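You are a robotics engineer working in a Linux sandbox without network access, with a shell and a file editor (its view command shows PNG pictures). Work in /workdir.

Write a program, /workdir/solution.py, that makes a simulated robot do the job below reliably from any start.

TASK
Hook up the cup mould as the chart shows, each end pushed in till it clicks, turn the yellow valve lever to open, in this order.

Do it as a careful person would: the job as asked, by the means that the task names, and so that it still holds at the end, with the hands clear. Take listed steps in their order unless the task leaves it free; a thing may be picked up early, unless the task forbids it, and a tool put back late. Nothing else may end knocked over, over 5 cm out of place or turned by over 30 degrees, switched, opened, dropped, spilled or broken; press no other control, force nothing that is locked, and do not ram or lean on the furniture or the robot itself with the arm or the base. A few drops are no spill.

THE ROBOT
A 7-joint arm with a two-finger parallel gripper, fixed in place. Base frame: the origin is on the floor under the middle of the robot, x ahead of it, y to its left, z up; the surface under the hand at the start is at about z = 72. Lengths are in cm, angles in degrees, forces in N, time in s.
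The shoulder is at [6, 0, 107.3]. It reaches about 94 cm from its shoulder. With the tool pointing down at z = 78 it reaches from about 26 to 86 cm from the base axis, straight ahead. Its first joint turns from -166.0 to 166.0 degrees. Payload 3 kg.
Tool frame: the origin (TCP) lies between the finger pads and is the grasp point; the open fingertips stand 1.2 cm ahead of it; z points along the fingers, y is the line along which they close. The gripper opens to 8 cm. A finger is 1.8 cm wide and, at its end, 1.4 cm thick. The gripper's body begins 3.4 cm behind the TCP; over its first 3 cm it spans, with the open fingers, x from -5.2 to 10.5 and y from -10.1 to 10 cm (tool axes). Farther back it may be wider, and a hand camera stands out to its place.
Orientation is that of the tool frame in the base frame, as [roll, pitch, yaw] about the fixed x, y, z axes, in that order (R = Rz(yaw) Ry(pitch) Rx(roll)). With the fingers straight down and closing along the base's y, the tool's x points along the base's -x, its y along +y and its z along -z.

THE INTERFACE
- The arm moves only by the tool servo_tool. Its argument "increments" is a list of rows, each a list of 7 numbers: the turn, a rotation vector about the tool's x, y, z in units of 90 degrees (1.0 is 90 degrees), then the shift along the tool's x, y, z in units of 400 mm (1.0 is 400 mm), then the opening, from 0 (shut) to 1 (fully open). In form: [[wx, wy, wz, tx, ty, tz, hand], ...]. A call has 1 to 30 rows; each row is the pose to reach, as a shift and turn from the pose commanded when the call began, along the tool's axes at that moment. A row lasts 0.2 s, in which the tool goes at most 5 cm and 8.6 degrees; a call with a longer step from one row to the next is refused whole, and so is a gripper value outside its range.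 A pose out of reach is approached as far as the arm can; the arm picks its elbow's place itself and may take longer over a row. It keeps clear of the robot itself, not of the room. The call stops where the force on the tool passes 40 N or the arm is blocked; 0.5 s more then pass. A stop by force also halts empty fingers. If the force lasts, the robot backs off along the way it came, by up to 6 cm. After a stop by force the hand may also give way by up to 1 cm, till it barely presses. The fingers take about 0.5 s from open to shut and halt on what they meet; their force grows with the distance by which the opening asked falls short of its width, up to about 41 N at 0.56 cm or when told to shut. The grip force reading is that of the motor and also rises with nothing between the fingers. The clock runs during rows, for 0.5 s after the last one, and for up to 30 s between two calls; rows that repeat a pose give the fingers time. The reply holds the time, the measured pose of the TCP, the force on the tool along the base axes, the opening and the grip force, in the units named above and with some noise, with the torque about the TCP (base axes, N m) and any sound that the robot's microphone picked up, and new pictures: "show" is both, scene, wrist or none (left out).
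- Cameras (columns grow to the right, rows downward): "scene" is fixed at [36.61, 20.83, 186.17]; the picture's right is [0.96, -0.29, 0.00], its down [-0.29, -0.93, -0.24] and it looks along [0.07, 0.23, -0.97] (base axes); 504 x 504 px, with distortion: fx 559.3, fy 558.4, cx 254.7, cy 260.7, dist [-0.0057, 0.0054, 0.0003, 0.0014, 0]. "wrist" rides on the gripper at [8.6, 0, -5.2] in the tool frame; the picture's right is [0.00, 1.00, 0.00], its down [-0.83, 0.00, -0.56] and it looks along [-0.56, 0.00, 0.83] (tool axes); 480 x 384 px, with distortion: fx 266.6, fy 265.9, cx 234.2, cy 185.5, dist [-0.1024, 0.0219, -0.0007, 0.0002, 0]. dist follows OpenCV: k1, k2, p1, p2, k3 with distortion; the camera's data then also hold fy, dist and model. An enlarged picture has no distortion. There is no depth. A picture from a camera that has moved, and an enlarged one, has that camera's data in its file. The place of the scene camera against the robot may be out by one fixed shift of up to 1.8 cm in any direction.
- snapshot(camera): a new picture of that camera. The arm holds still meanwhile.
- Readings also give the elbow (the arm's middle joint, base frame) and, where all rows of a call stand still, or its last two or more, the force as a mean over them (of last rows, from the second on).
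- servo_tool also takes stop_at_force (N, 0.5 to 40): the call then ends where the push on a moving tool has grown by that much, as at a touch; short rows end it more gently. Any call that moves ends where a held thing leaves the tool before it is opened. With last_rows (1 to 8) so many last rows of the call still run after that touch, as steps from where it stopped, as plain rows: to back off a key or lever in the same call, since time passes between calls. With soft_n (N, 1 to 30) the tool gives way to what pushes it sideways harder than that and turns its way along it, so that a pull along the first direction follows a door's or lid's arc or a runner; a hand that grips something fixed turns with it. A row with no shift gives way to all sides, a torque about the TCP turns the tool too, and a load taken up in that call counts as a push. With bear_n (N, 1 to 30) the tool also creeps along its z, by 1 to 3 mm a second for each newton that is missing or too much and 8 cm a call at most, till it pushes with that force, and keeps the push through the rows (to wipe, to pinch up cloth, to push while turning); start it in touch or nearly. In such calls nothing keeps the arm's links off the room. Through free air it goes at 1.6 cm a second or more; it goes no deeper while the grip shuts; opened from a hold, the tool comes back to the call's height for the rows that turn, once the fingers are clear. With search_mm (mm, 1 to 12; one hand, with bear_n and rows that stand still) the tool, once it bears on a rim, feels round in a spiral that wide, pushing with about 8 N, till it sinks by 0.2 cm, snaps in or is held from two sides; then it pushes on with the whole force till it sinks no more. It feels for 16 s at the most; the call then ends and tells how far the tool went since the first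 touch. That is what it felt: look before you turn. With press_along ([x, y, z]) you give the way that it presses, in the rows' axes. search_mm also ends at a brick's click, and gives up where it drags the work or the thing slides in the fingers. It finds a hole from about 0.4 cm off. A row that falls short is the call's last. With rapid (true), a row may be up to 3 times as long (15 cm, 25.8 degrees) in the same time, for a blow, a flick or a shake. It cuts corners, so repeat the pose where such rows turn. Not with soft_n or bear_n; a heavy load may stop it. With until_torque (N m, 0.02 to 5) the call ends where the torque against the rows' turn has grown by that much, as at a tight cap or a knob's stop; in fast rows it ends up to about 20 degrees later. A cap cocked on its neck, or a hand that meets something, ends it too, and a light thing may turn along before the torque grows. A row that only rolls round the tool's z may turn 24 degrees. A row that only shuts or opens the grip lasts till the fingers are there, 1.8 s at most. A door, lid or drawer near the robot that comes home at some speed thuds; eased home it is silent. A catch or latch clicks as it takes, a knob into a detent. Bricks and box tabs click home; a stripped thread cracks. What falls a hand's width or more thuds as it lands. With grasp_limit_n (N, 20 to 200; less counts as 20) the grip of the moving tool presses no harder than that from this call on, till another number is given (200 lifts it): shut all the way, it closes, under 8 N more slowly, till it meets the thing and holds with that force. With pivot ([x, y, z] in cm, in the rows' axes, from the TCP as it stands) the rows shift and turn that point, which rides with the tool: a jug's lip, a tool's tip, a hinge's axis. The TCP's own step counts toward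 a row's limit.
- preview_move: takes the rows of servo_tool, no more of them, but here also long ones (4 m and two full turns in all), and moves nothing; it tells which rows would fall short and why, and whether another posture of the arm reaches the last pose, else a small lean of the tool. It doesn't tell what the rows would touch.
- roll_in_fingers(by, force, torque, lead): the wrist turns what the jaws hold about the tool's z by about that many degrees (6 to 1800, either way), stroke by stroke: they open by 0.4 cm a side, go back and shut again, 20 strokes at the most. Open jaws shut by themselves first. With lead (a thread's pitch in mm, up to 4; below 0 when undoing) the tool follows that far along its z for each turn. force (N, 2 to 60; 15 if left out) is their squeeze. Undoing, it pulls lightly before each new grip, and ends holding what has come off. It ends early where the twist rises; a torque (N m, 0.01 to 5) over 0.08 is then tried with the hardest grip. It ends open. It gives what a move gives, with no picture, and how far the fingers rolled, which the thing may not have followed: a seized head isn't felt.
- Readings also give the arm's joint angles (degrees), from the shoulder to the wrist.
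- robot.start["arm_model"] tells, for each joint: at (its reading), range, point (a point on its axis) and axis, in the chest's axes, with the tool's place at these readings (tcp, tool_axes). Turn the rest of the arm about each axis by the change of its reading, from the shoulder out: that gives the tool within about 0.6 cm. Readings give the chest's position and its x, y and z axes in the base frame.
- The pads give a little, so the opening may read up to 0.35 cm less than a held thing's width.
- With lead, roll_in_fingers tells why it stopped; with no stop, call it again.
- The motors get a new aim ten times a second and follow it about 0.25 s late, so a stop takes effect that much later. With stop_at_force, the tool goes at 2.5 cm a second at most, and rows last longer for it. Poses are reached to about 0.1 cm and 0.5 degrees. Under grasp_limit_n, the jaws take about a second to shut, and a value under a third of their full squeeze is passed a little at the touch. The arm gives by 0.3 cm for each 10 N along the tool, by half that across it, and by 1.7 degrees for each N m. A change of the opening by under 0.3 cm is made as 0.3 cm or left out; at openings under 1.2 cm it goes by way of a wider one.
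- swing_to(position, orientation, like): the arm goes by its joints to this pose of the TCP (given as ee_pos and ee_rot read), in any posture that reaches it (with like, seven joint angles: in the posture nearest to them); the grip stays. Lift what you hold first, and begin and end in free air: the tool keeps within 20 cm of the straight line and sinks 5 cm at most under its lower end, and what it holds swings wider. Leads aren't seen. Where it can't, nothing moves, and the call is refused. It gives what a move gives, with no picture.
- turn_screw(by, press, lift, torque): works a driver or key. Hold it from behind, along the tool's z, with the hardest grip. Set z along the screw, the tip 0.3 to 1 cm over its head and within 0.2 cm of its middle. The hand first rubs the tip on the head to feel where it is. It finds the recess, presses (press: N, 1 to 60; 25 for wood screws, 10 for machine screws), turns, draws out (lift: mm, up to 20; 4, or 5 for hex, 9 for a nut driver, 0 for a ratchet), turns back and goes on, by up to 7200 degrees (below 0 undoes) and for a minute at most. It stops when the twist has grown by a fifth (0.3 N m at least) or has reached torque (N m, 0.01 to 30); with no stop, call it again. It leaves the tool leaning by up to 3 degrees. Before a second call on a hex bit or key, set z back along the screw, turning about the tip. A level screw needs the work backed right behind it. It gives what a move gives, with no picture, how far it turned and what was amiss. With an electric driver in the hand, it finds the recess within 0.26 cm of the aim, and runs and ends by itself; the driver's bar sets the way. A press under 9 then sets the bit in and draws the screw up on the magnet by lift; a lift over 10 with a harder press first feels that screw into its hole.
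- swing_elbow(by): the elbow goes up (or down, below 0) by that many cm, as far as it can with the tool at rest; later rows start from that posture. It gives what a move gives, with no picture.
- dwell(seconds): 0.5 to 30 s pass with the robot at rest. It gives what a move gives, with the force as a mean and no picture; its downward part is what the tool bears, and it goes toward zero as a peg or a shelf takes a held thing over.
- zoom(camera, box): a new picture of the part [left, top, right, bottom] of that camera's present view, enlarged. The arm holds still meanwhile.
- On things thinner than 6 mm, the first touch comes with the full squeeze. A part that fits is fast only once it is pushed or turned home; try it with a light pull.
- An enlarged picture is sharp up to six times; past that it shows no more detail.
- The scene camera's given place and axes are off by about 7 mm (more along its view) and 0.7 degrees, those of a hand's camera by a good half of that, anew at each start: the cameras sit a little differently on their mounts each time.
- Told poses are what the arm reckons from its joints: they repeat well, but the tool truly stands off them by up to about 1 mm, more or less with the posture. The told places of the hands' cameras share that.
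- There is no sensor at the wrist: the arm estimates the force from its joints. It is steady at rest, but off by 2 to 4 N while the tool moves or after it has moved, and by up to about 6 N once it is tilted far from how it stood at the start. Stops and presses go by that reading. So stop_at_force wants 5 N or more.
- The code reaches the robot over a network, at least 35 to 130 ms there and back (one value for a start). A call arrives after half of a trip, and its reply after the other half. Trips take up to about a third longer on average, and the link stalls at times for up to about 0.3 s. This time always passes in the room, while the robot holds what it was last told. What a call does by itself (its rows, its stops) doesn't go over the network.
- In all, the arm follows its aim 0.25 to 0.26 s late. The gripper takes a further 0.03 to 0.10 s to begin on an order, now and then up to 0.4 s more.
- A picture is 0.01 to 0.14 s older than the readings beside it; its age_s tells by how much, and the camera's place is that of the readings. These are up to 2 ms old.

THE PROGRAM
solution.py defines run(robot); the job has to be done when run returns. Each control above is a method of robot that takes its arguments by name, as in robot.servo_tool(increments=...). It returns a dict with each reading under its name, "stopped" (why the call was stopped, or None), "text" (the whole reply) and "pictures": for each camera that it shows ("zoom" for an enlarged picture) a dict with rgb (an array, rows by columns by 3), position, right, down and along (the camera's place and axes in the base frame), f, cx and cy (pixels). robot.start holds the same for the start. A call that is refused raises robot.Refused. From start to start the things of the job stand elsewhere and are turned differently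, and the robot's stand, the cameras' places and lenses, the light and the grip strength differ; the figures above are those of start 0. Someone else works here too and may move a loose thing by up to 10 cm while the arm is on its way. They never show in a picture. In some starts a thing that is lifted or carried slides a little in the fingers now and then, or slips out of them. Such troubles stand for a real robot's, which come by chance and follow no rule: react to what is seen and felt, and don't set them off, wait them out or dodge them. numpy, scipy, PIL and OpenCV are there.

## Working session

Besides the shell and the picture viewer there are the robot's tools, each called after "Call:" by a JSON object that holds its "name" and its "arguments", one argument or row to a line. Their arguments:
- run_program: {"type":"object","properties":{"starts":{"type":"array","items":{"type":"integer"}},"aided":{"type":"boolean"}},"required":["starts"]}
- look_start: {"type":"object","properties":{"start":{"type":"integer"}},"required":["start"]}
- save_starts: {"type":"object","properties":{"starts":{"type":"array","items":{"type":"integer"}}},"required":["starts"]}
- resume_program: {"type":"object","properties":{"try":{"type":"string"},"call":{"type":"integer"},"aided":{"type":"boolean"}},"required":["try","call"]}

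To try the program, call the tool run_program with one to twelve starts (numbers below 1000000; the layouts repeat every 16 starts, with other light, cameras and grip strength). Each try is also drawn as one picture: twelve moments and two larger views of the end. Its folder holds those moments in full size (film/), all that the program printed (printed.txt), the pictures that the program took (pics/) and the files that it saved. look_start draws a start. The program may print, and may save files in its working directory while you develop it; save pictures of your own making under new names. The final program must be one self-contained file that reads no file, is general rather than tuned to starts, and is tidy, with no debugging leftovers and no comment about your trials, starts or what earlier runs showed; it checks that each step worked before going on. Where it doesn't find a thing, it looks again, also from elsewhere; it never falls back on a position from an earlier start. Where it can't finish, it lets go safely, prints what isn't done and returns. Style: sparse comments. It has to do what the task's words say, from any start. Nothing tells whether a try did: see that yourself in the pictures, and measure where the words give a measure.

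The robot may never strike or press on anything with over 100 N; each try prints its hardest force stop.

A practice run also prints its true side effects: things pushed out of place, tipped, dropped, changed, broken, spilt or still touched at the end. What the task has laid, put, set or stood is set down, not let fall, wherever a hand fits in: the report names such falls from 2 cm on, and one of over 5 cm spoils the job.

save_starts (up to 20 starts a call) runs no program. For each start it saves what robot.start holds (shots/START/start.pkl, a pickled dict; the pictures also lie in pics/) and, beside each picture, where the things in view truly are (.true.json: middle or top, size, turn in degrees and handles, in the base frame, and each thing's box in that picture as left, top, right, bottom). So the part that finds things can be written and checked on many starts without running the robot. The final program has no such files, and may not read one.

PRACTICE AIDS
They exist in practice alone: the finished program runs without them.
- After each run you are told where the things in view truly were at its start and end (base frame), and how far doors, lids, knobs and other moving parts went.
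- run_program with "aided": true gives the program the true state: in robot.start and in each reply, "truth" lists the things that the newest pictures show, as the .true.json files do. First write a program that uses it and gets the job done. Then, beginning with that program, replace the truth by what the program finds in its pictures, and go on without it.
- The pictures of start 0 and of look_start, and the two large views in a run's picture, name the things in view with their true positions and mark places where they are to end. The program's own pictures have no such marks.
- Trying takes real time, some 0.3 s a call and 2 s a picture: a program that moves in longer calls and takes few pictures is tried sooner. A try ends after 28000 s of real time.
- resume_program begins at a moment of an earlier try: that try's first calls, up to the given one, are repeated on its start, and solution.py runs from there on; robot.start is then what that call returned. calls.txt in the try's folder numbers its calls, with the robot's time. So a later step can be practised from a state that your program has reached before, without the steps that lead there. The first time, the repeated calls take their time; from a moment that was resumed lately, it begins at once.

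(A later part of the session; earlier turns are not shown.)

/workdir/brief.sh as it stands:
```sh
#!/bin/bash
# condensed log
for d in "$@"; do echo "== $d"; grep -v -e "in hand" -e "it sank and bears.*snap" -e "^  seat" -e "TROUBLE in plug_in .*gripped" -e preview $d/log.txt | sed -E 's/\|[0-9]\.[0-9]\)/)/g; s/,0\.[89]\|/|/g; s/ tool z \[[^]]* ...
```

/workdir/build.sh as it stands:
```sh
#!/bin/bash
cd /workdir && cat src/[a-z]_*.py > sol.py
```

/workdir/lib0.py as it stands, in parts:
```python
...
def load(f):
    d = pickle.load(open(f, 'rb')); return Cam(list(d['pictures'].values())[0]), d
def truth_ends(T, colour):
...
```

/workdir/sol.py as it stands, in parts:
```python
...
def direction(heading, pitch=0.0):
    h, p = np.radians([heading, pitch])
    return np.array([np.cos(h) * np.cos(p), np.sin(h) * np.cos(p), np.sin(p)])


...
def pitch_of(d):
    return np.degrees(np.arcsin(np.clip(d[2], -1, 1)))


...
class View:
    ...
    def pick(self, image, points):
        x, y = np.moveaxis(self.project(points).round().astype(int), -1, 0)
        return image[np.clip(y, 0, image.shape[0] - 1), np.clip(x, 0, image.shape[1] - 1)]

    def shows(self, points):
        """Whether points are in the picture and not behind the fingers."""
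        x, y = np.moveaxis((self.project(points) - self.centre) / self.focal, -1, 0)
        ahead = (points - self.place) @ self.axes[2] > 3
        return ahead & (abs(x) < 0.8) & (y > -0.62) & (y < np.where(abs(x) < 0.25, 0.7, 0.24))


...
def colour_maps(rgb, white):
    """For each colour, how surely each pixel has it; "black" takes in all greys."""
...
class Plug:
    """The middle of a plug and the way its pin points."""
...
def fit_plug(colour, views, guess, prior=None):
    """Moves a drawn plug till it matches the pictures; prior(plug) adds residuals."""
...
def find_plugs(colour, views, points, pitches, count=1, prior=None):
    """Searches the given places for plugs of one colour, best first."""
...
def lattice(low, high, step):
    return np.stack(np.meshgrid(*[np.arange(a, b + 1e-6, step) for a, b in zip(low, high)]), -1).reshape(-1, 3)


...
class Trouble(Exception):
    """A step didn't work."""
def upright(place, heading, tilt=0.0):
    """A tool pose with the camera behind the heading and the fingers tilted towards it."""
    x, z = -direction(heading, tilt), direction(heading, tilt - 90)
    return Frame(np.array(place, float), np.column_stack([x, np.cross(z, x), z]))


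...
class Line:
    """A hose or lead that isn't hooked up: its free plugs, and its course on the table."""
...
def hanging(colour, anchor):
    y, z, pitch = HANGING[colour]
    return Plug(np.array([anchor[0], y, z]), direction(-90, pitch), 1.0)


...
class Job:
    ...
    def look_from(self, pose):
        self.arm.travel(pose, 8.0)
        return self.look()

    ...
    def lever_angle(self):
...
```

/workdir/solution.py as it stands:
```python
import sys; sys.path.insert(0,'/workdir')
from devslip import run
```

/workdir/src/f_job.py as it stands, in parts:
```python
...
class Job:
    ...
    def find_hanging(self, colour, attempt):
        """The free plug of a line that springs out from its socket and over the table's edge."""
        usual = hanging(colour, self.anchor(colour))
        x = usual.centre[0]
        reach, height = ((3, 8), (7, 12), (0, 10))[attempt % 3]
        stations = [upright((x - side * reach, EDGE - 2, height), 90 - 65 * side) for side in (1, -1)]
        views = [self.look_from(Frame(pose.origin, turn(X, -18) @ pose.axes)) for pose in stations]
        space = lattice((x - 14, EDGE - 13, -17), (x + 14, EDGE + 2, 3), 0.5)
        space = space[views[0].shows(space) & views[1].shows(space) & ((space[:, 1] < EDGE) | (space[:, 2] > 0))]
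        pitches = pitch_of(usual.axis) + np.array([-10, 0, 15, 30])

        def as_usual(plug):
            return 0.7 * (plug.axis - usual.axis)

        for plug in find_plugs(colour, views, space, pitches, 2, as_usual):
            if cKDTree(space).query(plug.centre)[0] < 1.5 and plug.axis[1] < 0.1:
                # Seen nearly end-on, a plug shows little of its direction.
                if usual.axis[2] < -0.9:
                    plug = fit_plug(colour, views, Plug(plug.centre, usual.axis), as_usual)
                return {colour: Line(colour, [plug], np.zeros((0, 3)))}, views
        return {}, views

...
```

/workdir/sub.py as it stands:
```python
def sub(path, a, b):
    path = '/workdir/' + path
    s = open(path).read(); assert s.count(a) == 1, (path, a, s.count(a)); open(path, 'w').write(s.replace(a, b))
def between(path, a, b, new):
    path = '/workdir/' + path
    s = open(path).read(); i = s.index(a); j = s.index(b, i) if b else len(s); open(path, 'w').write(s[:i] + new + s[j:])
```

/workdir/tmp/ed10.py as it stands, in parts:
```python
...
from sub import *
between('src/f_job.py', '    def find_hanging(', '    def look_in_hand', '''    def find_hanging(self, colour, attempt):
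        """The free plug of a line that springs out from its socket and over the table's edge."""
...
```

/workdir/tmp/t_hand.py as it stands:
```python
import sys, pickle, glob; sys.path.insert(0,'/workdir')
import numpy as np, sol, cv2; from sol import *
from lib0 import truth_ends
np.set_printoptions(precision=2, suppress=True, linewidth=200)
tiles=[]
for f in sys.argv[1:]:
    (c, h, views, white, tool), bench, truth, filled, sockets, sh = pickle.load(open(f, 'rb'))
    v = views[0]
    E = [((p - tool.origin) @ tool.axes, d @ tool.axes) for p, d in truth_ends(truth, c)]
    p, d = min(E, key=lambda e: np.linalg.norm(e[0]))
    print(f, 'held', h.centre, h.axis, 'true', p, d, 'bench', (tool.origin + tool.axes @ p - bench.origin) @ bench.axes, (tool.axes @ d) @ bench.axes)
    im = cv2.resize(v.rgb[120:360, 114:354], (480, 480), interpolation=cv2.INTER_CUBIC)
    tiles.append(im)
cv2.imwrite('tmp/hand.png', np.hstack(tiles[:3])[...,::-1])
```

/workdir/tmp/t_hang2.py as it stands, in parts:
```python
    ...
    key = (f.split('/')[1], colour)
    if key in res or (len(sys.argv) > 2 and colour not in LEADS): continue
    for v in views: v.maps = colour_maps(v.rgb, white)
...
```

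Call:
{"name": "run_program", "arguments": {
  "starts": [43,36,46,41],
  "aided": true
}}

```text
start 43: the program ran to its end; ended at 945 s after 580 calls; force stops 1, the hardest at 42 N; side effects: none; picture: runs/033_start43/film.png
truly, at the start (base frame, cm): red hose middle [26.8, 59.8, 72.5]; red coupling middle [15.9, 72.5, 72.8], turned 103.0 degrees; red coupling middle [37.8, 47.0, 72.8], turned -45.0 degrees; blue hose middle [24.8, 52.0, 72.5]; blue coupling middle [13.5, 63.8, 72.8], turned -157.0 degrees; blue coupling middle [36.2, 40.3, 72.8], turned -92.0 degrees; black hose middle [44.2, 49.2, 72.6]; black coupling middle [34.6, 58.4, 72.8], turned -43.0 degrees; black coupling middle [53.8, 40.0, 72.8], turned 136.0 degrees; green lead middle [59.8, 26.6, 72.5]; green plug middle [49.2, 36.2, 72.8], turned 37.0 degrees; green plug middle [70.4, 17.1, 72.8], turned 56.0 degrees; orange lead middle [61.1, 19.9, 72.4]; orange plug middle [47.5, 30.5, 72.8], turned 49.0 degrees; orange plug middle [74.7, 9.2, 72.8], turned 58.0 degrees; yellow valve lever middle [37.3, 68.9, 82.1], turned to 0.0 degrees (shut 0.0, open 90.0)
truly, at the end (base frame, cm): red hose middle [37.1, 51.3, 77.6]; red coupling middle [49.4, 50.2, 78.0], turned -45.0 degrees; red coupling middle [36.0, 63.6, 78.0], turned 136.0 degrees; blue hose middle [31.7, 56.3, 77.8]; blue coupling middle [31.7, 67.8, 78.0], turned -163.0 degrees; blue coupling middle [43.0, 56.5, 78.0], turned 137.0 degrees; black hose middle [44.3, 45.1, 77.4]; black coupling middle [46.2, 53.3, 78.0], turned 164.0 degrees; black coupling middle [52.6, 47.0, 78.0], turned 139.0 degrees; green lead middle [57.5, 31.5, 76.5]; green plug middle [59.3, 40.2, 78.0], turned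 -95.0 degrees; green plug middle [66.3, 33.2, 78.0], turned -98.0 degrees; orange lead middle [45.7, 31.9, 72.9]; orange plug middle [56.1, 43.4, 78.0], turned -117.0 degrees; orange plug middle [38.9, 24.1, 61.5], turned -110.0 degrees; yellow valve lever middle [37.3, 68.9, 82.1], turned to 0.0 degrees (shut 0.0, open 90.0)
truly, parts that move: yellow valve lever turns from 0 (shut) to 90 (open) degrees: 0 at the start, 0 to 0 on the way, 0 at the end
trying again: a plug slipped out of the fingers
trying again: the orange plug didn't go in
trying again: the orange plug wasn't gripped
trying again: the orange plug wasn't gripped
trying again: the orange plug wasn't gripped
trying again: the orange plug wasn't gripped
stopped: the orange plug wasn't gripped
not hooked up: orange
the valve isn't open

start 36: the program ran to its end; ended at 772 s after 477 calls; force stops 0; side effects: none; picture: runs/033_start36/film.png
truly, at the start (base frame, cm): red hose middle [33.9, 52.4, 72.5]; red coupling middle [22.6, 64.8, 72.8], turned 105.0 degrees; red coupling middle [45.2, 40.0, 72.8], turned -43.0 degrees; blue hose middle [25.9, 51.9, 72.5]; blue coupling middle [14.5, 63.5, 72.8], turned -156.0 degrees; blue coupling middle [37.4, 40.3, 72.8], turned -91.0 degrees; black hose middle [44.5, 46.8, 72.6]; black coupling middle [34.0, 55.0, 72.8], turned -37.0 degrees; black coupling middle [55.0, 38.6, 72.8], turned 142.0 degrees; green lead middle [58.6, 36.5, 72.5]; green plug middle [48.3, 46.2, 72.8], turned 36.0 degrees; green plug middle [69.0, 26.7, 72.8], turned 55.0 degrees; orange lead middle [63.2, 22.9, 72.4]; orange plug middle [51.5, 35.7, 72.8], turned 40.0 degrees; orange plug middle [74.8, 10.1, 72.8], turned 49.0 degrees; yellow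 valve lever middle [40.9, 65.3, 82.1], turned to 0.0 degrees (shut 0.0, open 90.0)
truly, at the end (base frame, cm): red hose middle [40.6, 47.7, 77.6]; red coupling middle [52.9, 46.6, 78.0], turned 118.0 degrees; red coupling middle [39.5, 60.0, 78.0], turned 136.0 degrees; blue hose middle [35.3, 52.9, 78.1]; blue coupling middle [46.6, 53.0, 78.0], turned -48.0 degrees; blue coupling middle [35.3, 64.3, 78.0], turned 137.0 degrees; black hose middle [47.8, 41.6, 77.3]; black coupling middle [49.7, 49.8, 78.0], turned -127.0 degrees; black coupling middle [56.1, 43.4, 78.0], turned -47.0 degrees; green lead middle [61.1, 27.8, 76.8]; green plug middle [69.9, 29.6, 78.0], turned 2.0 degrees; green plug middle [62.8, 36.7, 78.0], turned 145.0 degrees; orange lead middle [61.3, 27.2, 76.9]; orange plug middle [74.1, 25.4, 78.0], turned -44.0 degrees; orange plug middle [59.7, 39.9, 78.0], turned 100.0 degrees; yellow valve lever middle [40.9, 68.5, 82.1], turned to 90.0 degrees (shut 0.0, open 90.0)
truly, parts that move: yellow valve lever turns from 0 (shut) to 90 (open) degrees: 0 at the start, 0 to 90 on the way, 90 at the end
trying again: a plug slipped out of the fingers
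trying again: a plug slipped out of the fingers
all hooked up and the valve is open

start 46: the program ran to its end; ended at 819 s after 492 calls; force stops 3, the hardest at 40 N; side effects: none; picture: runs/033_start46/film.png
truly, at the start (base frame, cm): red hose middle [70.2, 22.3, 72.5]; red coupling middle [70.2, 39.1, 72.8], turned 62.0 degrees; red coupling middle [70.3, 5.5, 72.8], turned -85.0 degrees; blue hose middle [63.9, 13.3, 72.5]; blue coupling middle [65.9, 29.4, 72.8], turned 152.0 degrees; blue coupling middle [61.9, -2.9, 72.8], turned -143.0 degrees; black hose middle [77.3, 4.8, 72.6]; black coupling middle [78.0, 18.1, 72.8], turned -92.0 degrees; black coupling middle [76.6, -8.5, 72.8], turned 87.0 degrees; green lead middle [69.6, -19.5, 72.5]; green plug middle [69.6, -5.2, 72.8], turned -11.0 degrees; green plug middle [69.6, -33.7, 72.8], turned 8.0 degrees; orange lead middle [67.6, -29.7, 72.4]; orange plug middle [65.3, -12.6, 72.8], turned 5.0 degrees; orange plug middle [69.8, -46.9, 72.8], turned 14.0 degrees; yellow valve lever middle [85.1, 17.3, 82.1], turned to 0.0 degrees (shut 0.0, open 90.0)
truly, at the end (base frame, cm): red hose middle [72.4, 5.1, 77.5]; red coupling middle [80.4, -4.4, 78.0], turned 110.0 degrees; red coupling middle [80.4, 14.5, 77.9], turned 145.0 degrees; blue hose middle [72.4, 12.5, 78.6]; blue coupling middle [80.4, 20.5, 78.0], turned 0.0 degrees; blue coupling middle [80.4, 4.5, 78.0], turned 92.0 degrees; black hose middle [73.2, -4.5, 77.3]; black coupling middle [80.4, 0.0, 77.9], turned -165.0 degrees; black coupling middle [80.4, -9.0, 78.0], turned 158.0 degrees; green lead middle [72.8, -23.6, 76.9]; green plug middle [80.3, -28.5, 78.0], turned -77.0 degrees; green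 plug middle [80.3, -18.5, 78.0], turned 173.0 degrees; orange lead middle [72.6, -24.3, 77.2]; orange plug middle [80.4, -14.0, 78.0], turned -167.0 degrees; orange plug middle [80.4, -34.5, 78.0], turned -64.0 degrees; yellow valve lever middle [87.3, 19.5, 82.1], turned to 90.0 degrees (shut 0.0, open 90.0)
truly, parts that move: yellow valve lever turns from 0 (shut) to 90 (open) degrees: 0 at the start, 0 to 90 on the way, 90 at the end
trying again: the blue plug didn't go in
all hooked up and the valve is open

start 41: the program ran to its end; ended at 784 s after 496 calls; force stops 0; side effects: none; picture: runs/033_start41/film.png
truly, at the start (base frame, cm): red hose middle [40.5, 59.2, 72.5]; red coupling middle [33.1, 74.3, 72.8], turned 88.0 degrees; red coupling middle [47.8, 44.1, 72.8], turned -59.0 degrees; blue hose middle [31.7, 51.5, 72.5]; blue coupling middle [19.8, 62.6, 72.8], turned -154.0 degrees; blue coupling middle [43.7, 40.4, 72.8], turned -89.0 degrees; black hose middle [55.0, 44.9, 72.6]; black coupling middle [47.1, 55.5, 72.8], turned -52.0 degrees; black coupling middle [63.0, 34.2, 72.8], turned 126.0 degrees; green lead middle [70.6, 32.9, 72.5]; green plug middle [60.7, 43.2, 72.8], turned 33.0 degrees; green plug middle [80.5, 22.7, 72.8], turned 52.0 degrees; orange lead middle [61.7, 23.7, 72.4]; orange plug middle [50.7, 37.0, 72.8], turned 37.0 degrees; orange plug middle [72.7, 10.4, 72.8], turned 46.0 degrees; yellow valve lever middle [44.4, 68.8, 82.1], turned to 0.0 degrees (shut 0.0, open 90.0)
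truly, at the end (base frame, cm): red hose middle [44.2, 51.2, 77.6]; red coupling middle [43.1, 63.5, 78.0], turned 138.0 degrees; red coupling middle [56.5, 50.1, 78.0], turned -39.0 degrees; blue hose middle [38.8, 56.3, 77.9]; blue coupling middle [38.8, 67.8, 78.0], turned -45.0 degrees; blue coupling middle [50.1, 56.5, 78.0], turned 134.0 degrees; black hose middle [51.4, 45.1, 77.4]; black coupling middle [59.7, 46.9, 78.0], turned -165.0 degrees; black coupling middle [53.3, 53.3, 78.0], turned 168.0 degrees; green lead middle [64.6, 31.3, 76.8]; green plug middle [73.4, 33.1, 78.0], turned 0.0 degrees; green plug middle [66.3, 40.2, 78.0], turned -94.0 degrees; orange lead middle [64.9, 30.7, 77.0]; orange plug middle [77.7, 28.9, 78.0], turned -43.0 degrees; orange plug middle [63.2, 43.4, 78.0], turned -126.0 degrees; yellow valve lever middle [44.4, 72.0, 82.1], turned to 90.0 degrees (shut 0.0, open 90.0)
truly, parts that move: yellow valve lever turns from 0 (shut) to 90 (open) degrees: 0 at the start, 0 to 90 on the way, 90 at the end
trying again: a plug slipped out of the fingers
trying again: a plug slipped out of the fingers
all hooked up and the valve is open
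```

```bash
cd /workdir && cp keep/v1.py solution.py; grep -h "plan\|LET SLIP" runs/033*/log.txt | cut -c1-100; W=200 ./brief.sh runs/033_start43 | awk '/push green/{n++} n>=2' | sed -E 's/ERR mm//; s/ held / /' | cut -c1-200 | head -40; echo; W=200 ./brief.sh runs/033_start46 | grep -B3 -A12 "LET SLIP" | grep -v -e "push.*True" -e hanging -e chose | cut -c1-190 | head -30
```

```text
plan {('black', 1): 4, ('red', 1): 1, ('green', 2): 3}
  LET SLIP at [ -9.64 -13.63  15.1 ]
  LET SLIP at [ 39.88 -29.18   5.17]
plan {('black', 1): 1, ('blue', 1): 2, ('orange', 2): 4}
  LET SLIP at [ 44.64 -15.83   4.6 ]
  LET SLIP at [-10.17 -21.9   25.84]
  LET SLIP at [ 36.21 -30.     6.38]
plan {('green', 1): 1, ('black', 1): 1, ('orange', 2): 4}
  LET SLIP at [-3.   -9.22  8.64]
  LET SLIP at [ 34.36 -14.79  15.36]
  LET SLIP at [ 36.59 -30.3    3.91]
plan {('green', 1): 3, ('black', 1): 1, ('blue', 2): 5}
  LET SLIP at [ -8.66 -11.18   4.5 ]
  LET SLIP at [  4.6  -27.95  10.08]
 #352 push green 38.0 True off [-0.06 0.04 0.21]
#361 t542 survey orange (71,-16|7) (37,-20|-173)
 chose cost 2.6 margin 35 q [29, 26, 4, 129, 21, 31, -128]
 #369 took orange [ 36.55 -20.01 0.85] h-173 p-0 s0.89  [ 0 0 -1] deg 0 [-0.98 0. 0.21] w 1.57 q [29, 35, 6, 127, 22, 23, -128]
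 #386 push orange 33.5 True off [-0.05 -0.03 -0.04]
#394 t591 hanging orange (34,-31,-10.6|-88) [ 33.79 -31.09 -10.65] h-88 p-78 s1.00 [ 0 -1 0] deg 2
 chose cost 2.0 margin 26 q [17, 43, -2, 143, 119, 62, -179]
 #405 took orange [ 33.79 -31.11 -10.66] h-89 p-77 s1.00  [1 0 0] deg 2 [0.93 0. 0.37] w 1.67 q [20, 53, 1, 135, 124, 61, -180]
 LET SLIP at [ 36.59 -30.3 3.91]
 #427 servo_tool {'search_mm': 6, 'bear_n': 30} stopped in row 10: it sank and bears again, or is from two sides; [] F [-5.6, 0.8, 2.4] w 1.59 q [-12, 56, 34, 100, -52, 17, -172]
 #428 servo_tool {'stop_at_force': 32} stopped in row 10: F; [] F [-6.1, -0.5, 4.1] w 1.59 q [-12, 56, 34, 100, -52, 18, -172]
 #450 servo_tool {'stop_at_force': 32} stopped in row 12: the force on the tool passed its limit at 42 N (the readings are from after the stop); the [] F [-9.5, -2.7, 4.9] w 1.59 q [0, 57, 16, 106, -3
 #457 push orange 54.0 False off [-0.04 -0.9 -0.48]
 TROUBLE in plug_in the orange plug didn't go in
#485 t780 hanging orange (35,-31,-10.4|-91) [ 35.32 -31.03 -10.42] h-91 p-67 s0.83 [ 1 -3 1] deg 28
 chose cost 1.3 margin 23 q [25, 38, -2, 145, 135, 50, -171]
 TROUBLE in take the orange plug wasn't gripped
#504 t814 hanging orange (35,-31,-10.8|-79) [ 35.14 -30.94 -10.76] h-79 p-67 s0.86 [ 0 -3 -3] deg 28
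 chose cost 0.7 margin 22 q [31, 38, -5, 145, 138, 50, -174]
 TROUBLE in take the orange plug wasn't gripped
#523 t848 hanging orange (35,-31,-10.4|-84) [ 35.07 -30.64 -10.41] h-84 p-40 s0.97 [ 0 -1 1] deg 2
 chose cost 0.7 margin 24 q [-24, 53, 43, 141, -134, 36, 89]
 TROUBLE in take the orange plug wasn't gripped
#546 t886 hanging orange (35,-31,-10.5|-98) [ 35.16 -30.84 -10.48] h-98 p-72 s0.82 [ 2 -3 0] deg 32
 chose cost 2.0 margin 21 q [40, 42, -17, 146, 132, 66, -166]
 TROUBLE in take the orange plug wasn't gripped
#565 t919 hanging orange (35,-31,-10.8|-78) [ 35.09 -30.84 -10.81] h-78 p-68 s0.86 [ 1 -3 -3] deg 27
 chose cost 0.7 margin 19 q [54, 42, -23, 147, 139, 62, -165]
 TROUBLE in take the orange plug wasn't gripped

 #24 took black [ 1.48 -7.07 0.85] h177 p-0 s0.72 ERR mm [ 0 -1 -3] deg 4 held [0. 1. 0.] w 2.67 q [18, 55, -6, 94, -23, 8, 41]
 LET SLIP at [ -8.66 -11.18 4.5 ]
 shifted black for black to [ -8.74 -12.88 6.05]
#38 t56 survey black (-9,-11|-177) (17,-9|6); red (14,-15|1) (-19,-15|-180); blue (22,-23|-7) (-10,-19|173); green (25,-16|180) (53,-16|0); orange (66,-15|8) (32,-20|-172)
 #46 took black [ -9.14 -10.44 0.85] h-178 p-0 s0.78 ERR mm [-1 0 -2] deg 1 held [-1. 0. 0.03] w 1.57 q [20, 63, 4, 72, -2, 45, -70]
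 #75 took black [ 19.53 -29.85 -1.8 ] h-90 p-33 s0.92 ERR mm [ 0 -2 -1] deg 2 held [0.93 0. 0.37] w 1.57 q [0, 38, 0, 138, 0, -7, 0]
#99 t160 survey red (14,-15|1) (-19,-15|-180); blue (22,-23|-7) (-10,-19|173); green (25,-16|180) (53,-16|1); orange (32,-20|-173) (66,-15|7)
 #107 took red [ 14.11 -14.84 0.85] h0 p-0 s0.95 ERR mm [ 1 0 -2] deg 0 held [-0.98 0. 0.21] w 1.57 q [34, 53, -28, 100, 18, 35, 90]
--
 #207 took blue [ -0.64 -33.22 -6.8 ] h-90 p-53 s0.99 ERR mm [ 2 -1 -1] deg 1 held [0.93 0. 0.37] w 1.6 q [94, 77, -46, 121, 138, 22, -58]
 LET SLIP at [ 4.6 -27.95 10.08]
 #226 servo_tool {'search_mm': 6, 'bear_n': 30} stopped in row 10: it sank and bears again, or is held from two sides; [] F [-1.1, -0.4, -0.8] w 1.6 q [-6, 51, 7, 96, -35, 7, -149]
 #237 servo_tool {'search_mm': 6, 'bear_n': 30} stopped in row 10: the force on the tool passed its limit at 40 N (the readings are from after the stop); the [] F [2.0, -0.6, 0.0] w 1.6 q [-
 #238 servo_tool {'stop_at_force': 32} stopped in row 11: F; [] F [-2.5, -1.3, 0.1] w 1.6 q [-34, 63, 41, 91, -154, 24, -60]
 #240 servo_tool {'bear_n': 30} ['out of reach, approached as far as the arm can: row 3 (row 3: joint 5 at its end (1 is at the shoulder); short by 0.0 cm and 1.0 degrees)'] F [-32.8, -3.1, 
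 #247 servo_tool {} ['out of reach, approached as far as the arm can: row 9 (row 9: joint 5 at its end (1 is at the shoulder); short by 0.0 cm and 3.0 degrees)'] F [1.9, -3.2, 3.8] w 1.6 q [
 #248 servo_tool {'search_mm': 6, 'bear_n': 30} stopped in row 10: the force on the tool passed its limit at 40 N (the readings are from after the stop); the [] F [2.5, 0.1, 1.7] w 1.6 q [-4
 #249 servo_tool {'stop_at_force': 32} stopped in row 10: F; [] F [-2.7, 1.3, 2.4] w 1.6 q [-40, 66, 48, 96, -154, 33, -42]
 #251 servo_tool {'bear_n': 30} ['out of reach, approached as far as the arm can: row 5 (row 5: joint 5 at its end (1 is at the shoulder); short by 0.0 cm and 1.0 degrees)'] F [-30.8, -7.0, 
 #252 servo_tool {'bear_n': 30} stopped in row 1: the force on the tool passed its limit at 40 N (the readings are from after the stop); the c [] F [-2.5, -1.1, 2.5] w 1.6 q [-34, 61, 40, 97
 #253 servo_tool {'bear_n': 30} ['out of reach, approached as far as the arm can: row 1 (row 1: joint 5 at its end (1 is at the shoulder); short by 0.0 cm and 1.0 degrees)'] F [-0.5, -0.9, 2
 #254 servo_tool {'bear_n': 30} ['out of reach, approached as far as the arm can: row 1 (row 1: joint 5 at its end (1 is at the shoulder); short by 0.0 cm and 1.0 degrees)'] F [-0.8, -1.0, 2
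 #255 servo_tool {'bear_n': 30} ['out of reach, approached as far as the arm can: row 1 (row 1: joint 5 at its end (1 is at the shoulder); short by 0.0 cm and 1.0 degrees)'] F [-0.7, -0.9, 1
```

```bash
cd /workdir && grep -h "in hand" runs/033_start43/log.txt runs/033_start46/log.txt | sed -E 's/ +/ /g' | cut -c1-150; python tmp/t_hand.py $(ls runs/033_start43/*hand.pkl | head -2) $(ls runs/033_start46/*hand.pkl | head -1) | cut -c1-200; cp tmp/hand.png tmp/hand1.png; python tmp/t_hang4.py runs/033_start43/485_hanging.pkl runs/033_start43/523_hanging.pkl; python - <<'E'
import cv2, numpy as np
a, b = cv2.imread('/workdir/tmp/hand1.png'), cv2.imread('/workdir/tmp/hang3.png')[:300]
cv2.imwrite('/workdir/tmp/both.png', np.vstack([cv2.resize(a, (1200, 400)), b]))
E
awk '$1>=528 && $1<=538' runs/033_start43/q.txt | cut -c1-120
```

```text
 #436 in hand [ 0.68 0.09 -0.87] [-0.23 -0.02 0.34] s0.70 fit ERR mm [2 1 7] deg 120 | prior ERR mm [-5 0 15] deg 96
 #447 in hand [-0.52 0.01 0.24] [-0.07 -0.01 0.06] s0.70 fit ERR mm [-4 1 9] deg 120 | prior ERR mm [2 1 6] deg 115
 #235 in hand [-0.58 -0.04 -0.11] [-0.37 0. 0.45] s0.77 fit ERR mm [-12 -1 19] deg 120 | prior ERR mm [-6 0 20] deg 87
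 #246 in hand [ 0.5 -0.05 -0.75] [-0.66 0. 0.17] s0.86 fit ERR mm [-7 -1 10] deg 160 | prior ERR mm [-12 -1 18] deg 120
runs/033_start43/436_hand.pkl held [0.37 0.   0.65] [0.93 0.   0.37] true [ 0.83  0.   -0.87] [ 0.28  0.   -0.96] bench [53.95 -6.22  7.81] [ 0.   -0.12  0.99]
runs/033_start43/447_hand.pkl held [ 1.06  0.09 -0.22] [ 0.7  -0.02  0.71] true [ 0.9  -0.01 -0.84] [ 0.36  0.01 -0.93] bench [53.81 -6.51  6.41] [ 0.   -0.43  0.9 ]
runs/033_start46/235_hand.pkl held [0.37 0.   0.65] [0.93 0.   0.37] true [ 0.98  0.03 -1.33] [ 0.43 -0.   -0.9 ] bench [15.04 -6.2   8.1 ] [-0.    0.04  1.  ]
[ 35.18 -30.72 -10.49] -39.13640310078392 -80.44302689891082
[ 35.04 -30.58 -10.49] -38.178619362145945 -83.06257569430552
528 t859.9 swing_to [5, 19, 23, 144, -94, 8, 72] [0, 0, 0, 0, -1, 0, 1] [41.74, 28.01, 81.81]
529 t861.0 swing_to [-6, 28, 32, 142, -114, 15, 88] [1, 0, -1, 0, 0, 0, 1] [40.36, 26.64, 77.21]
530 t862.1 swing_to [-17, 40, 41, 142, -125, 26, 90] [1, 0, -1, 0, 0, 0, 1] [39.06, 25.31, 72.68]
531 t863.2 swing_to [-24, 53, 43, 141, -134, 36, 89] [1, 0, 0, 0, 0, 0, 1] [37.71, 24.02, 68.1]
534 t864.9 servo_tool [-22, 57, 40, 138, -136, 37, 89]  [38.19, 23.99, 65.66]
535 t867.0 servo_tool [-21, 63, 38, 133, -138, 37, 89]  [38.94, 24.17, 62.38]
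536 t868.4 servo_tool [-21, 63, 38, 133, -138, 37, 89]  [38.95, 24.17, 62.38]
537 t869.7 servo_tool [-21, 63, 38, 133, -138, 37, 89]  [38.94, 24.17, 62.38]
538 t871.0 servo_tool [-23, 56, 41, 139, -136, 37, 89]  [37.69, 23.66, 66.17]
```

View /workdir/tmp/both.png

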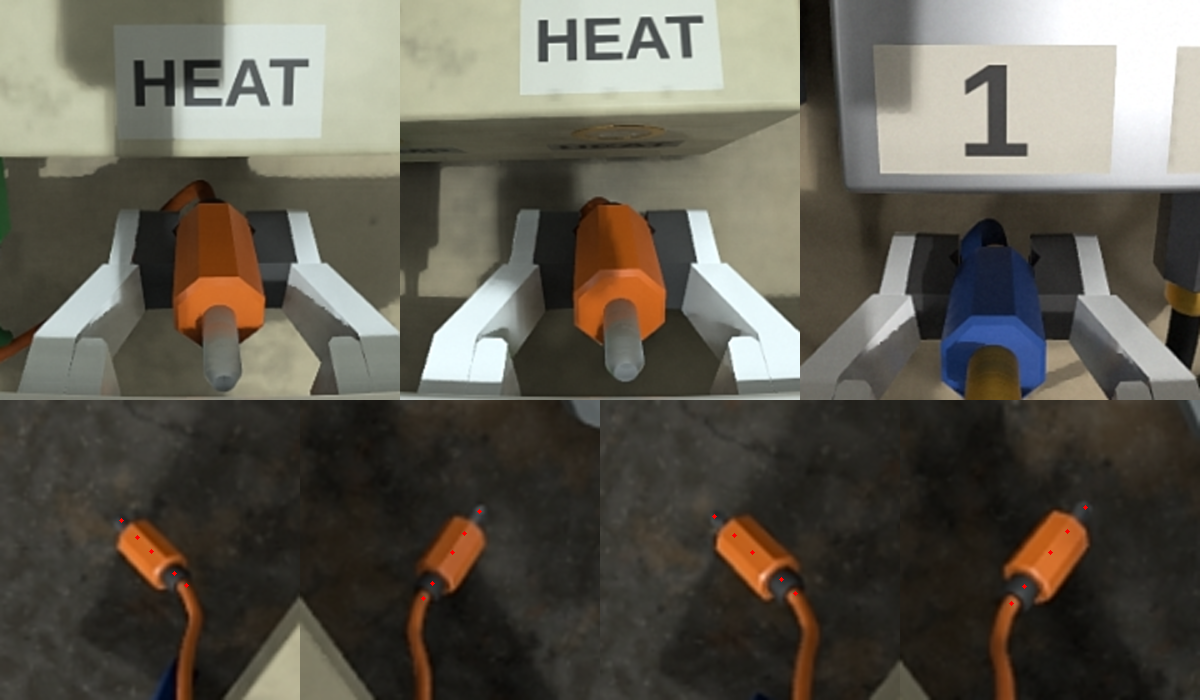

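```bash
cd /workdir && cat > tmp/t_hang6.py <<'E'
import sys, pickle, glob; sys.path.insert(0,'/workdir')
import numpy as np, sol; from sol import *
from lib0 import truth_ends
for f in sorted(glob.glob('runs/02[16789]_*/*hanging.pkl') + glob.glob('runs/03[13]_*/*hanging.pkl')):
    (lines, views, white), bench, truth, filled, sockets, sh = pickle.load(open(f, 'rb'))
    if 'orange' not in lines or not truth: continue
    colour = 'orange'
    c, d = [e for e in [((c - bench.origin) @ bench.axes, d @ bench.axes) for c, d in truth_ends(truth, colour)] if e[0][1] < -20][0]
    for v in views: v.maps = colour_maps(v.rgb, white)
    anchor = next(SOCKETS[k] for k in sockets[colour] if k in filled); usual = hanging(colour, anchor); x = anchor[0]
    space = lattice((x - 14, EDGE - 13, -17), (x + 14, EDGE + 2, 3), 0.5)
    space = space[views[0].shows(space) & views[1].shows(space) & ((space[:, 1] < EDGE) | (space[:, 2] > 0))]
    prior = lambda plug: 0.7 * (plug.axis - usual.axis)
    P = [p for p in find_plugs(colour, views, space, pitch_of(usual.axis) + np.array([-10, 0, 15, 30]), 2, prior) if p.axis[1] < 0.1]
    if not P: print(f[5:20], 'none'); continue
    fits = [fit_plug(colour, views, Plug(P[0].centre, a), prior) for a in (usual.axis, P[0].axis)]
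    print(f[5:20], ' | '.join('%3.0f s%.3f' % (np.degrees(np.arccos(min(1, d @ p.axis))), p.score) for p in fits))
E
python tmp/t_hang6.py
```

```text
021_start6/320_   2 s0.995 |   2 s0.995
026_start8/687_   1 s0.994 |   1 s0.994
027_start3/436_   2 s0.943 |   2 s0.943
028_start4/342_   2 s1.000 |   3 s1.000
028_start4/363_   3 s0.961 |   3 s0.961
028_start5/336_   1 s0.995 |   1 s0.996
028_start7/404_   2 s0.998 |   2 s0.998
029_start16/361   1 s0.957 |   0 s0.958
029_start18/376   2 s1.000 |   2 s1.000
029_start24/369   3 s1.000 |   3 s1.000
031_start19/412   2 s1.000 |   2 s1.000
031_start22/371   2 s1.000 |   2 s1.000
031_start25/384   3 s1.000 |   3 s1.000
031_start26/361   1 s1.000 |   0 s1.000
031_start28/357   2 s1.000 |   2 s1.000
031_start30/363   2 s1.000 |   2 s1.000
033_start36/424   2 s1.000 |   2 s1.000
033_start41/407   1 s1.000 |   1 s1.000
033_start41/443   4 s1.000 |   4 s1.000
033_start43/394   2 s1.000 |   1 s1.000
033_start43/485  28 s0.834 |   2 s0.988
033_start43/504  28 s0.861 |  28 s0.844
033_start43/523   2 s0.969 |   2 s0.970
033_start43/546  32 s0.822 |   0 s0.980
033_start43/565  27 s0.860 |   2 s0.954
033_start46/436   0 s0.974 |   1 s0.974
```

```bash
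cd /workdir && python - <<'E'
from sub import *
sub('src/f_job.py', """                # Seen nearly end-on, a plug shows little of its direction.
                if usual.axis[2] < -0.9:
                    plug = fit_plug(colour, views, Plug(plug.centre, usual.axis), as_usual)
                return {colour: Line(colour, [plug], np.zeros((0, 3)))}, views
""", """                # Seen nearly end-on, a plug fits in more than one direction.
                fits = [fit_plug(colour, views, Plug(plug.centre, axis), as_usual) for axis in (plug.axis, usual.axis)]
                return {colour: Line(colour, [max(fits, key=lambda fit: fit.score)], np.zeros((0, 3)))}, views
""")
E
./build.sh; awk 'length > 120 {print FILENAME": "FNR}' src/*.py; sed -i 's/ or (len(sys.argv) > 2 and colour not in LEADS)//' tmp/t_hang2.py; python tmp/t_hang2.py 'runs/029_*' 'runs/031_*' | sed -E 's/ true \[[^]]*\] p-?[0-9]+ h-?[0-9]+//g'; ls runs/032_start1003; grep -v -E "^[0-9]+ [0-9.]+ s [a-z_]+$" runs/032_start1003/calls.txt | cut -c1-150 | head -20
```

```text
black [2,-1,0]/1; [0,0,1]/2; [0,0,0]/2; [0,-2,-1]/2; [0,-1,1]/0; [-1,-1,1]/1; [1,1,0]/1; [-2,-1,0]/1; [-1,0,1]/2; [-1,1,1]/2
red [3,0,0]/1; [-1,-1,0]/1; [0,1,2]/1; [1,-2,0]/1; [0,-1,2]/1; [0,-2,0]/1; [1,0,1]/1; [-1,-1,1]/2; [0,0,2]/2; [-1,1,1]/2
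blue [2,0,0]/1; [-1,-1,1]/3; [0,0,1]/1; [0,-1,-1]/2; [-1,-1,1]/2; [0,-1,0]/1; [0,1,-1]/2; [-1,-1,0]/2; [-1,0,1]/1; [-1,1,1]/2
green [2,-1,0]/2; [-1,-2,0]/3; [0,0,1]/2; [0,-3,-1]/2; [0,-1,1]/1; [-1,-2,-1]/2; [1,0,-1]/1; [-1,-1,0]/1; [-1,0,2]/1; [0,0,1]/1
orange [2,-1,0]/0; [0,-1,2]/2; [0,-2,-1]/3; [1,-1,2]/2; [0,-1,1]/2; [0,0,-1]/3; [-1,-1,-1]/0; [-1,0,2]/2; [0,0,0]/2
calls.txt
film
film.png
pics
printed.txt
solution.py
```

```bash
cd /workdir && grep -H "passed its limit" runs/02[89]*/log.txt runs/03[13]*/log.txt | grep -v -e start17 -e start43 -e start46 | sed -E 's/ +/ /g; s/\(the readings.*F \[/F [/' | cut -c1-190; grep -h "took" runs/02[89]*/log.txt runs/03[13]*/log.txt | grep -E "w 2\.|w 3\." | sed -E 's/ +/ /g; s/ q \[.*//' | cut -c1-170
```

```text
runs/028_start5/log.txt: #25 servo_tool {} stopped in row 1: the force on the tool passed its limit at 40 N F [-1.0, -0.4, -0.6] w 2.68 q [10, 37, 8, 127, 23, 2, -45]
runs/029_start16/log.txt: #349 servo_tool {'stop_at_force': 32} stopped in row 14: the force on the tool passed its limit at 40 N F [-1.2, -1.8, 3.7] w 1.6 q [41, 41, 0, 110, 2, 18, -6]
 #25 took black [ 4.67 -12.16 0.85] h-173 p-0 s0.75 ERR mm [ 0 -1 1] deg 0 held [0. 1. 0.] tool z [ 0.01 0.26 -0.97] w 2.68
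 #231 took green [48.59 -7.53 0.85] h3 p-0 s0.99 ERR mm [ 1 -2 1] deg 0 held [-0. -1. -0.] tool z [-0.02 0.26 -0.97] w 2.68
 #25 took black [ 41.42 -15.54 0.85] h-7 p0 s0.71 ERR mm [-1 0 -1] deg 3 held [-0. -1. -0.] tool z [ 0.05 0.25 -0.97] w 2.68
 #224 took green [ 57.39 -13.04 0.85] h-19 p-0 s0.99 ERR mm [ 0 -1 -1] deg 3 held [-0. -1. -0.] tool z [ 0.12 0.23 -0.97] w 2.68
 #25 took black [12.35 -9.99 0.85] h-177 p-0 s0.73 ERR mm [0 0 1] deg 1 held [0. 1. 0.] tool z [-0.01 0.26 -0.97] w 2.68
 #171 took blue [-8.28 -9.35 0.85] h-176 p-0 s0.96 ERR mm [ 1 -1 1] deg 1 held [0. 1. 0.] tool z [-0.03 0.26 -0.97] w 2.68
 #290 took green [56.37 -8.28 0.85] h15 p-0 s0.98 ERR mm [ 1 -1 0] deg 3 held [-0. -1. -0.] tool z [-0.11 0.24 -0.97] w 2.68
 #25 took black [ 6.68 -10.19 0.85] h-175 p-0 s0.69 ERR mm [-1 -1 -1] deg 3 held [0. 1. 0.] tool z [ 0.05 0.26 -0.96] w 2.67
 #24 took black [ 13.54 -18.55 1.04] h-165 p1 s0.74 ERR mm [ 1 -1 0] deg 2 held [0. 1. 0.] tool z [-0.12 0.24 -0.96] w 2.67
 #111 took red [-8.46 -8.07 1.15] h179 p-1 s0.96 ERR mm [ 0 -3 2] deg 2 held [0. 1. 0.] tool z [-0.01 0.26 -0.97] w 2.67
 #25 took black [14.81 -8.65 0.85] h-171 p0 s0.70 ERR mm [ 0 -1 1] deg 2 held [0. 1. 0.] tool z [-0.1 0.24 -0.96] w 2.71
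 #250 took green [ 55.45 -19.27 0.85] h-10 p-0 s1.00 ERR mm [ 0 -3 -2] deg 3 held [-0. -1. -0.] tool z [ 0.1 0.25 -0.96] w 2.7
 #26 took black [ 35.38 -11.58 0.85] h-15 p0 s0.72 ERR mm [-1 -1 0] deg 3 held [-0. -1. -0.] tool z [ 0.15 0.23 -0.96] w 2.67
 #122 took red [-9.37 -9.58 0.85] h170 p-0 s0.97 ERR mm [ 0 -1 0] deg 3 held [0. 1. 0.] tool z [ 0.05 0.25 -0.97] w 2.67
 #292 took green [52.85 -9.94 0.85] h-6 p0 s1.00 ERR mm [0 0 0] deg 3 held [-0. -1. -0.] tool z [ 0.02 0.26 -0.97] w 2.69
 #258 took green [50.94 -9.58 0.85] h-3 p-0 s0.99 ERR mm [ 1 -1 -1] deg 3 held [-0. -1. -0.] tool z [ 0.01 0.26 -0.97] w 2.69
 #24 took black [ 39.81 -11.39 0.85] h-9 p0 s0.69 ERR mm [ 0 -1 -1] deg 2 held [-0. -1. -0.] tool z [ 0.1 0.24 -0.96] w 2.69
 #108 took red [-9.62 -4.21 0.85] h162 p-0 s0.98 ERR mm [ 0 -1 -1] deg 3 held [0. 1. 0.] tool z [ 0.09 0.24 -0.97] w 2.69
 #273 took green [60.36 -7.15 0.85] h-0 p-0 s0.98 ERR mm [ 1 0 -1] deg 3 held [-0. -1. -0.] tool z [ 0.02 0.42 -0.91] w 2.69
 #24 took black [30.95 -7.82 0.85] h-2 p0 s0.72 ERR mm [ 1 -2 -1] deg 3 held [-0. -1. -0.] tool z [ 0.09 0.25 -0.96] w 2.69
 #251 took green [ 62.87 -14.88 0.85] h-1 p-0 s0.97 ERR mm [ 1 -1 -1] deg 3 held [-0. -1. -0.] tool z [ 0.04 0.26 -0.97] w 2.69
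 #25 took black [ 1.63 -9.7 0.85] h180 p-0 s0.72 ERR mm [0 0 1] deg 0 held [0. 1. 0.] tool z [ 0.08 0.26 -0.96] w 2.69
 #25 took black [ 1.44 -7.12 0.85] h177 p-0 s0.72 ERR mm [0 0 0] deg 3 held [0. 1. 0.] tool z [ 0.13 0.41 -0.9 ] w 2.66
 #249 took green [ 53.24 -15.48 0.85] h0 p-0 s0.99 ERR mm [0 0 1] deg 0 held [-0. -1. -0.] tool z [-0.02 0.26 -0.97] w 2.66
 #25 took black [ 4.67 -12.31 0.85] h-173 p-0 s0.76 ERR mm [0 0 0] deg 0 held [0. 1. 0.] tool z [ 0.02 0.26 -0.96] w 2.69
 #279 took green [47.33 -7.52 0.85] h3 p-0 s1.00 ERR mm [ 1 -1 0] deg 0 held [-0. -1. -0.] tool z [ 0. 0.26 -0.97] w 2.69
 #25 took black [ 39.79 -11.37 0.85] h-9 p0 s0.67 ERR mm [ 0 -1 2] deg 0 held [-0. -1. -0.] tool z [ 0.13 0.24 -0.96] w 2.68
 #111 took red [-9.6 -4.23 0.85] h162 p-0 s0.97 ERR mm [-1 -1 2] deg 0 held [0. 1. 0.] tool z [ 0.09 0.24 -0.97] w 2.68
 #301 took green [60.36 -7.14 0.85] h-0 p-0 s0.99 ERR mm [ 1 -1 1] deg 3 held [-0. -1. -0.] tool z [ 0. 0.26 -0.97] w 2.68
 #24 took black [ 7.73 -9.45 0.85] h-178 p-0 s0.72 ERR mm [ 1 -1 -1] deg 2 held [0. 1. 0.] tool z [ 0.03 0.26 -0.97] w 2.67
 #281 took green [ 58.63 -13.45 0.85] h3 p-0 s0.99 ERR mm [ 1 -1 0] deg 0 held [-0. -1. -0.] tool z [-0.03 0.26 -0.97] w 2.67
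 #24 took black [ 1.48 -7.07 0.85] h177 p-0 s0.72 ERR mm [ 0 -1 -3] deg 4 held [0. 1. 0.] tool z [ 0.14 0.41 -0.9 ] w 2.67
 #325 took green [ 53.17 -15.59 1.01] h2 p-2 s0.99 ERR mm [ 1 -3 0] deg 2 held [-0. -1. -0.] tool z [-0.03 0.26 -0.97] w 2.67
```

```bash
cd /workdir && python - <<'E'
from sub import *
between('src/f_job.py', "    def lever_angle(self):", "    def open_valve", '''    def lever_angle(self):
        """How far the lever is turned: 0 is shut, 90 is open."""
        angles = np.arange(-45, 136)
        bars = np.array([[r * direction(angle) + 10.2 * Z for r in np.linspace(2, 4.2, 8)] for angle in angles])
        for y, z in ((-8, 20), (-4, 24), (-10, 17)):
            views = [self.look_from(upright((x, y, z), 90, 5)) for x in (6, -2)]
            cover = np.min([view.pick(view.maps["brass"], bars) for view in views], 0).mean(1)
            cover = ndimage.gaussian_filter1d(cover, 8, mode="constant")
            if cover.max() > 0.3:
                return np.clip(angles[cover.argmax()], 0, 90)
        raise Trouble("the valve lever wasn't found")

''')
E
./build.sh; awk 'length > 120 {print FILENAME": "FNR}' sol.py; cp sol.py solution.py; cp sol.py keep/v2.py; python -c "import solution"; grep -n -E "open\(|pickle|truth|import |#" solution.py | cut -c1-140
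```

```text
7:import itertools
8:from dataclasses import dataclass
10:import cv2
11:import numpy as np
12:from scipy import ndimage
13:from scipy.optimize import least_squares
14:from scipy.spatial import cKDTree
15:from scipy.spatial.transform import Rotation
20:# The equipment, in the bench frame.
125:# Finding the bench
214:# Seeing colours, plugs and lines
217:# Hue, its tolerance and half the usual chroma, with the table taken as white.
243:    # Orange turns yellow where it is overexposed.
345:    # Along the axis, across it, and the weights of the two maps there.
419:# Moving
426:# Points on the gripper's body, its camera and the wrist, in the tool frame.
655:# Planning grasps
658:# About where a line's free plug hangs once the other is in: y, z and pitch.
857:# The job
859:# Each loop is made after those that it is to lie over.
873:    # Looking
966:                # Seen nearly end-on, a plug fits in more than one direction.
982:    # Handling
1136:        # A pin that jams at a slant comes free when it is rocked.
```

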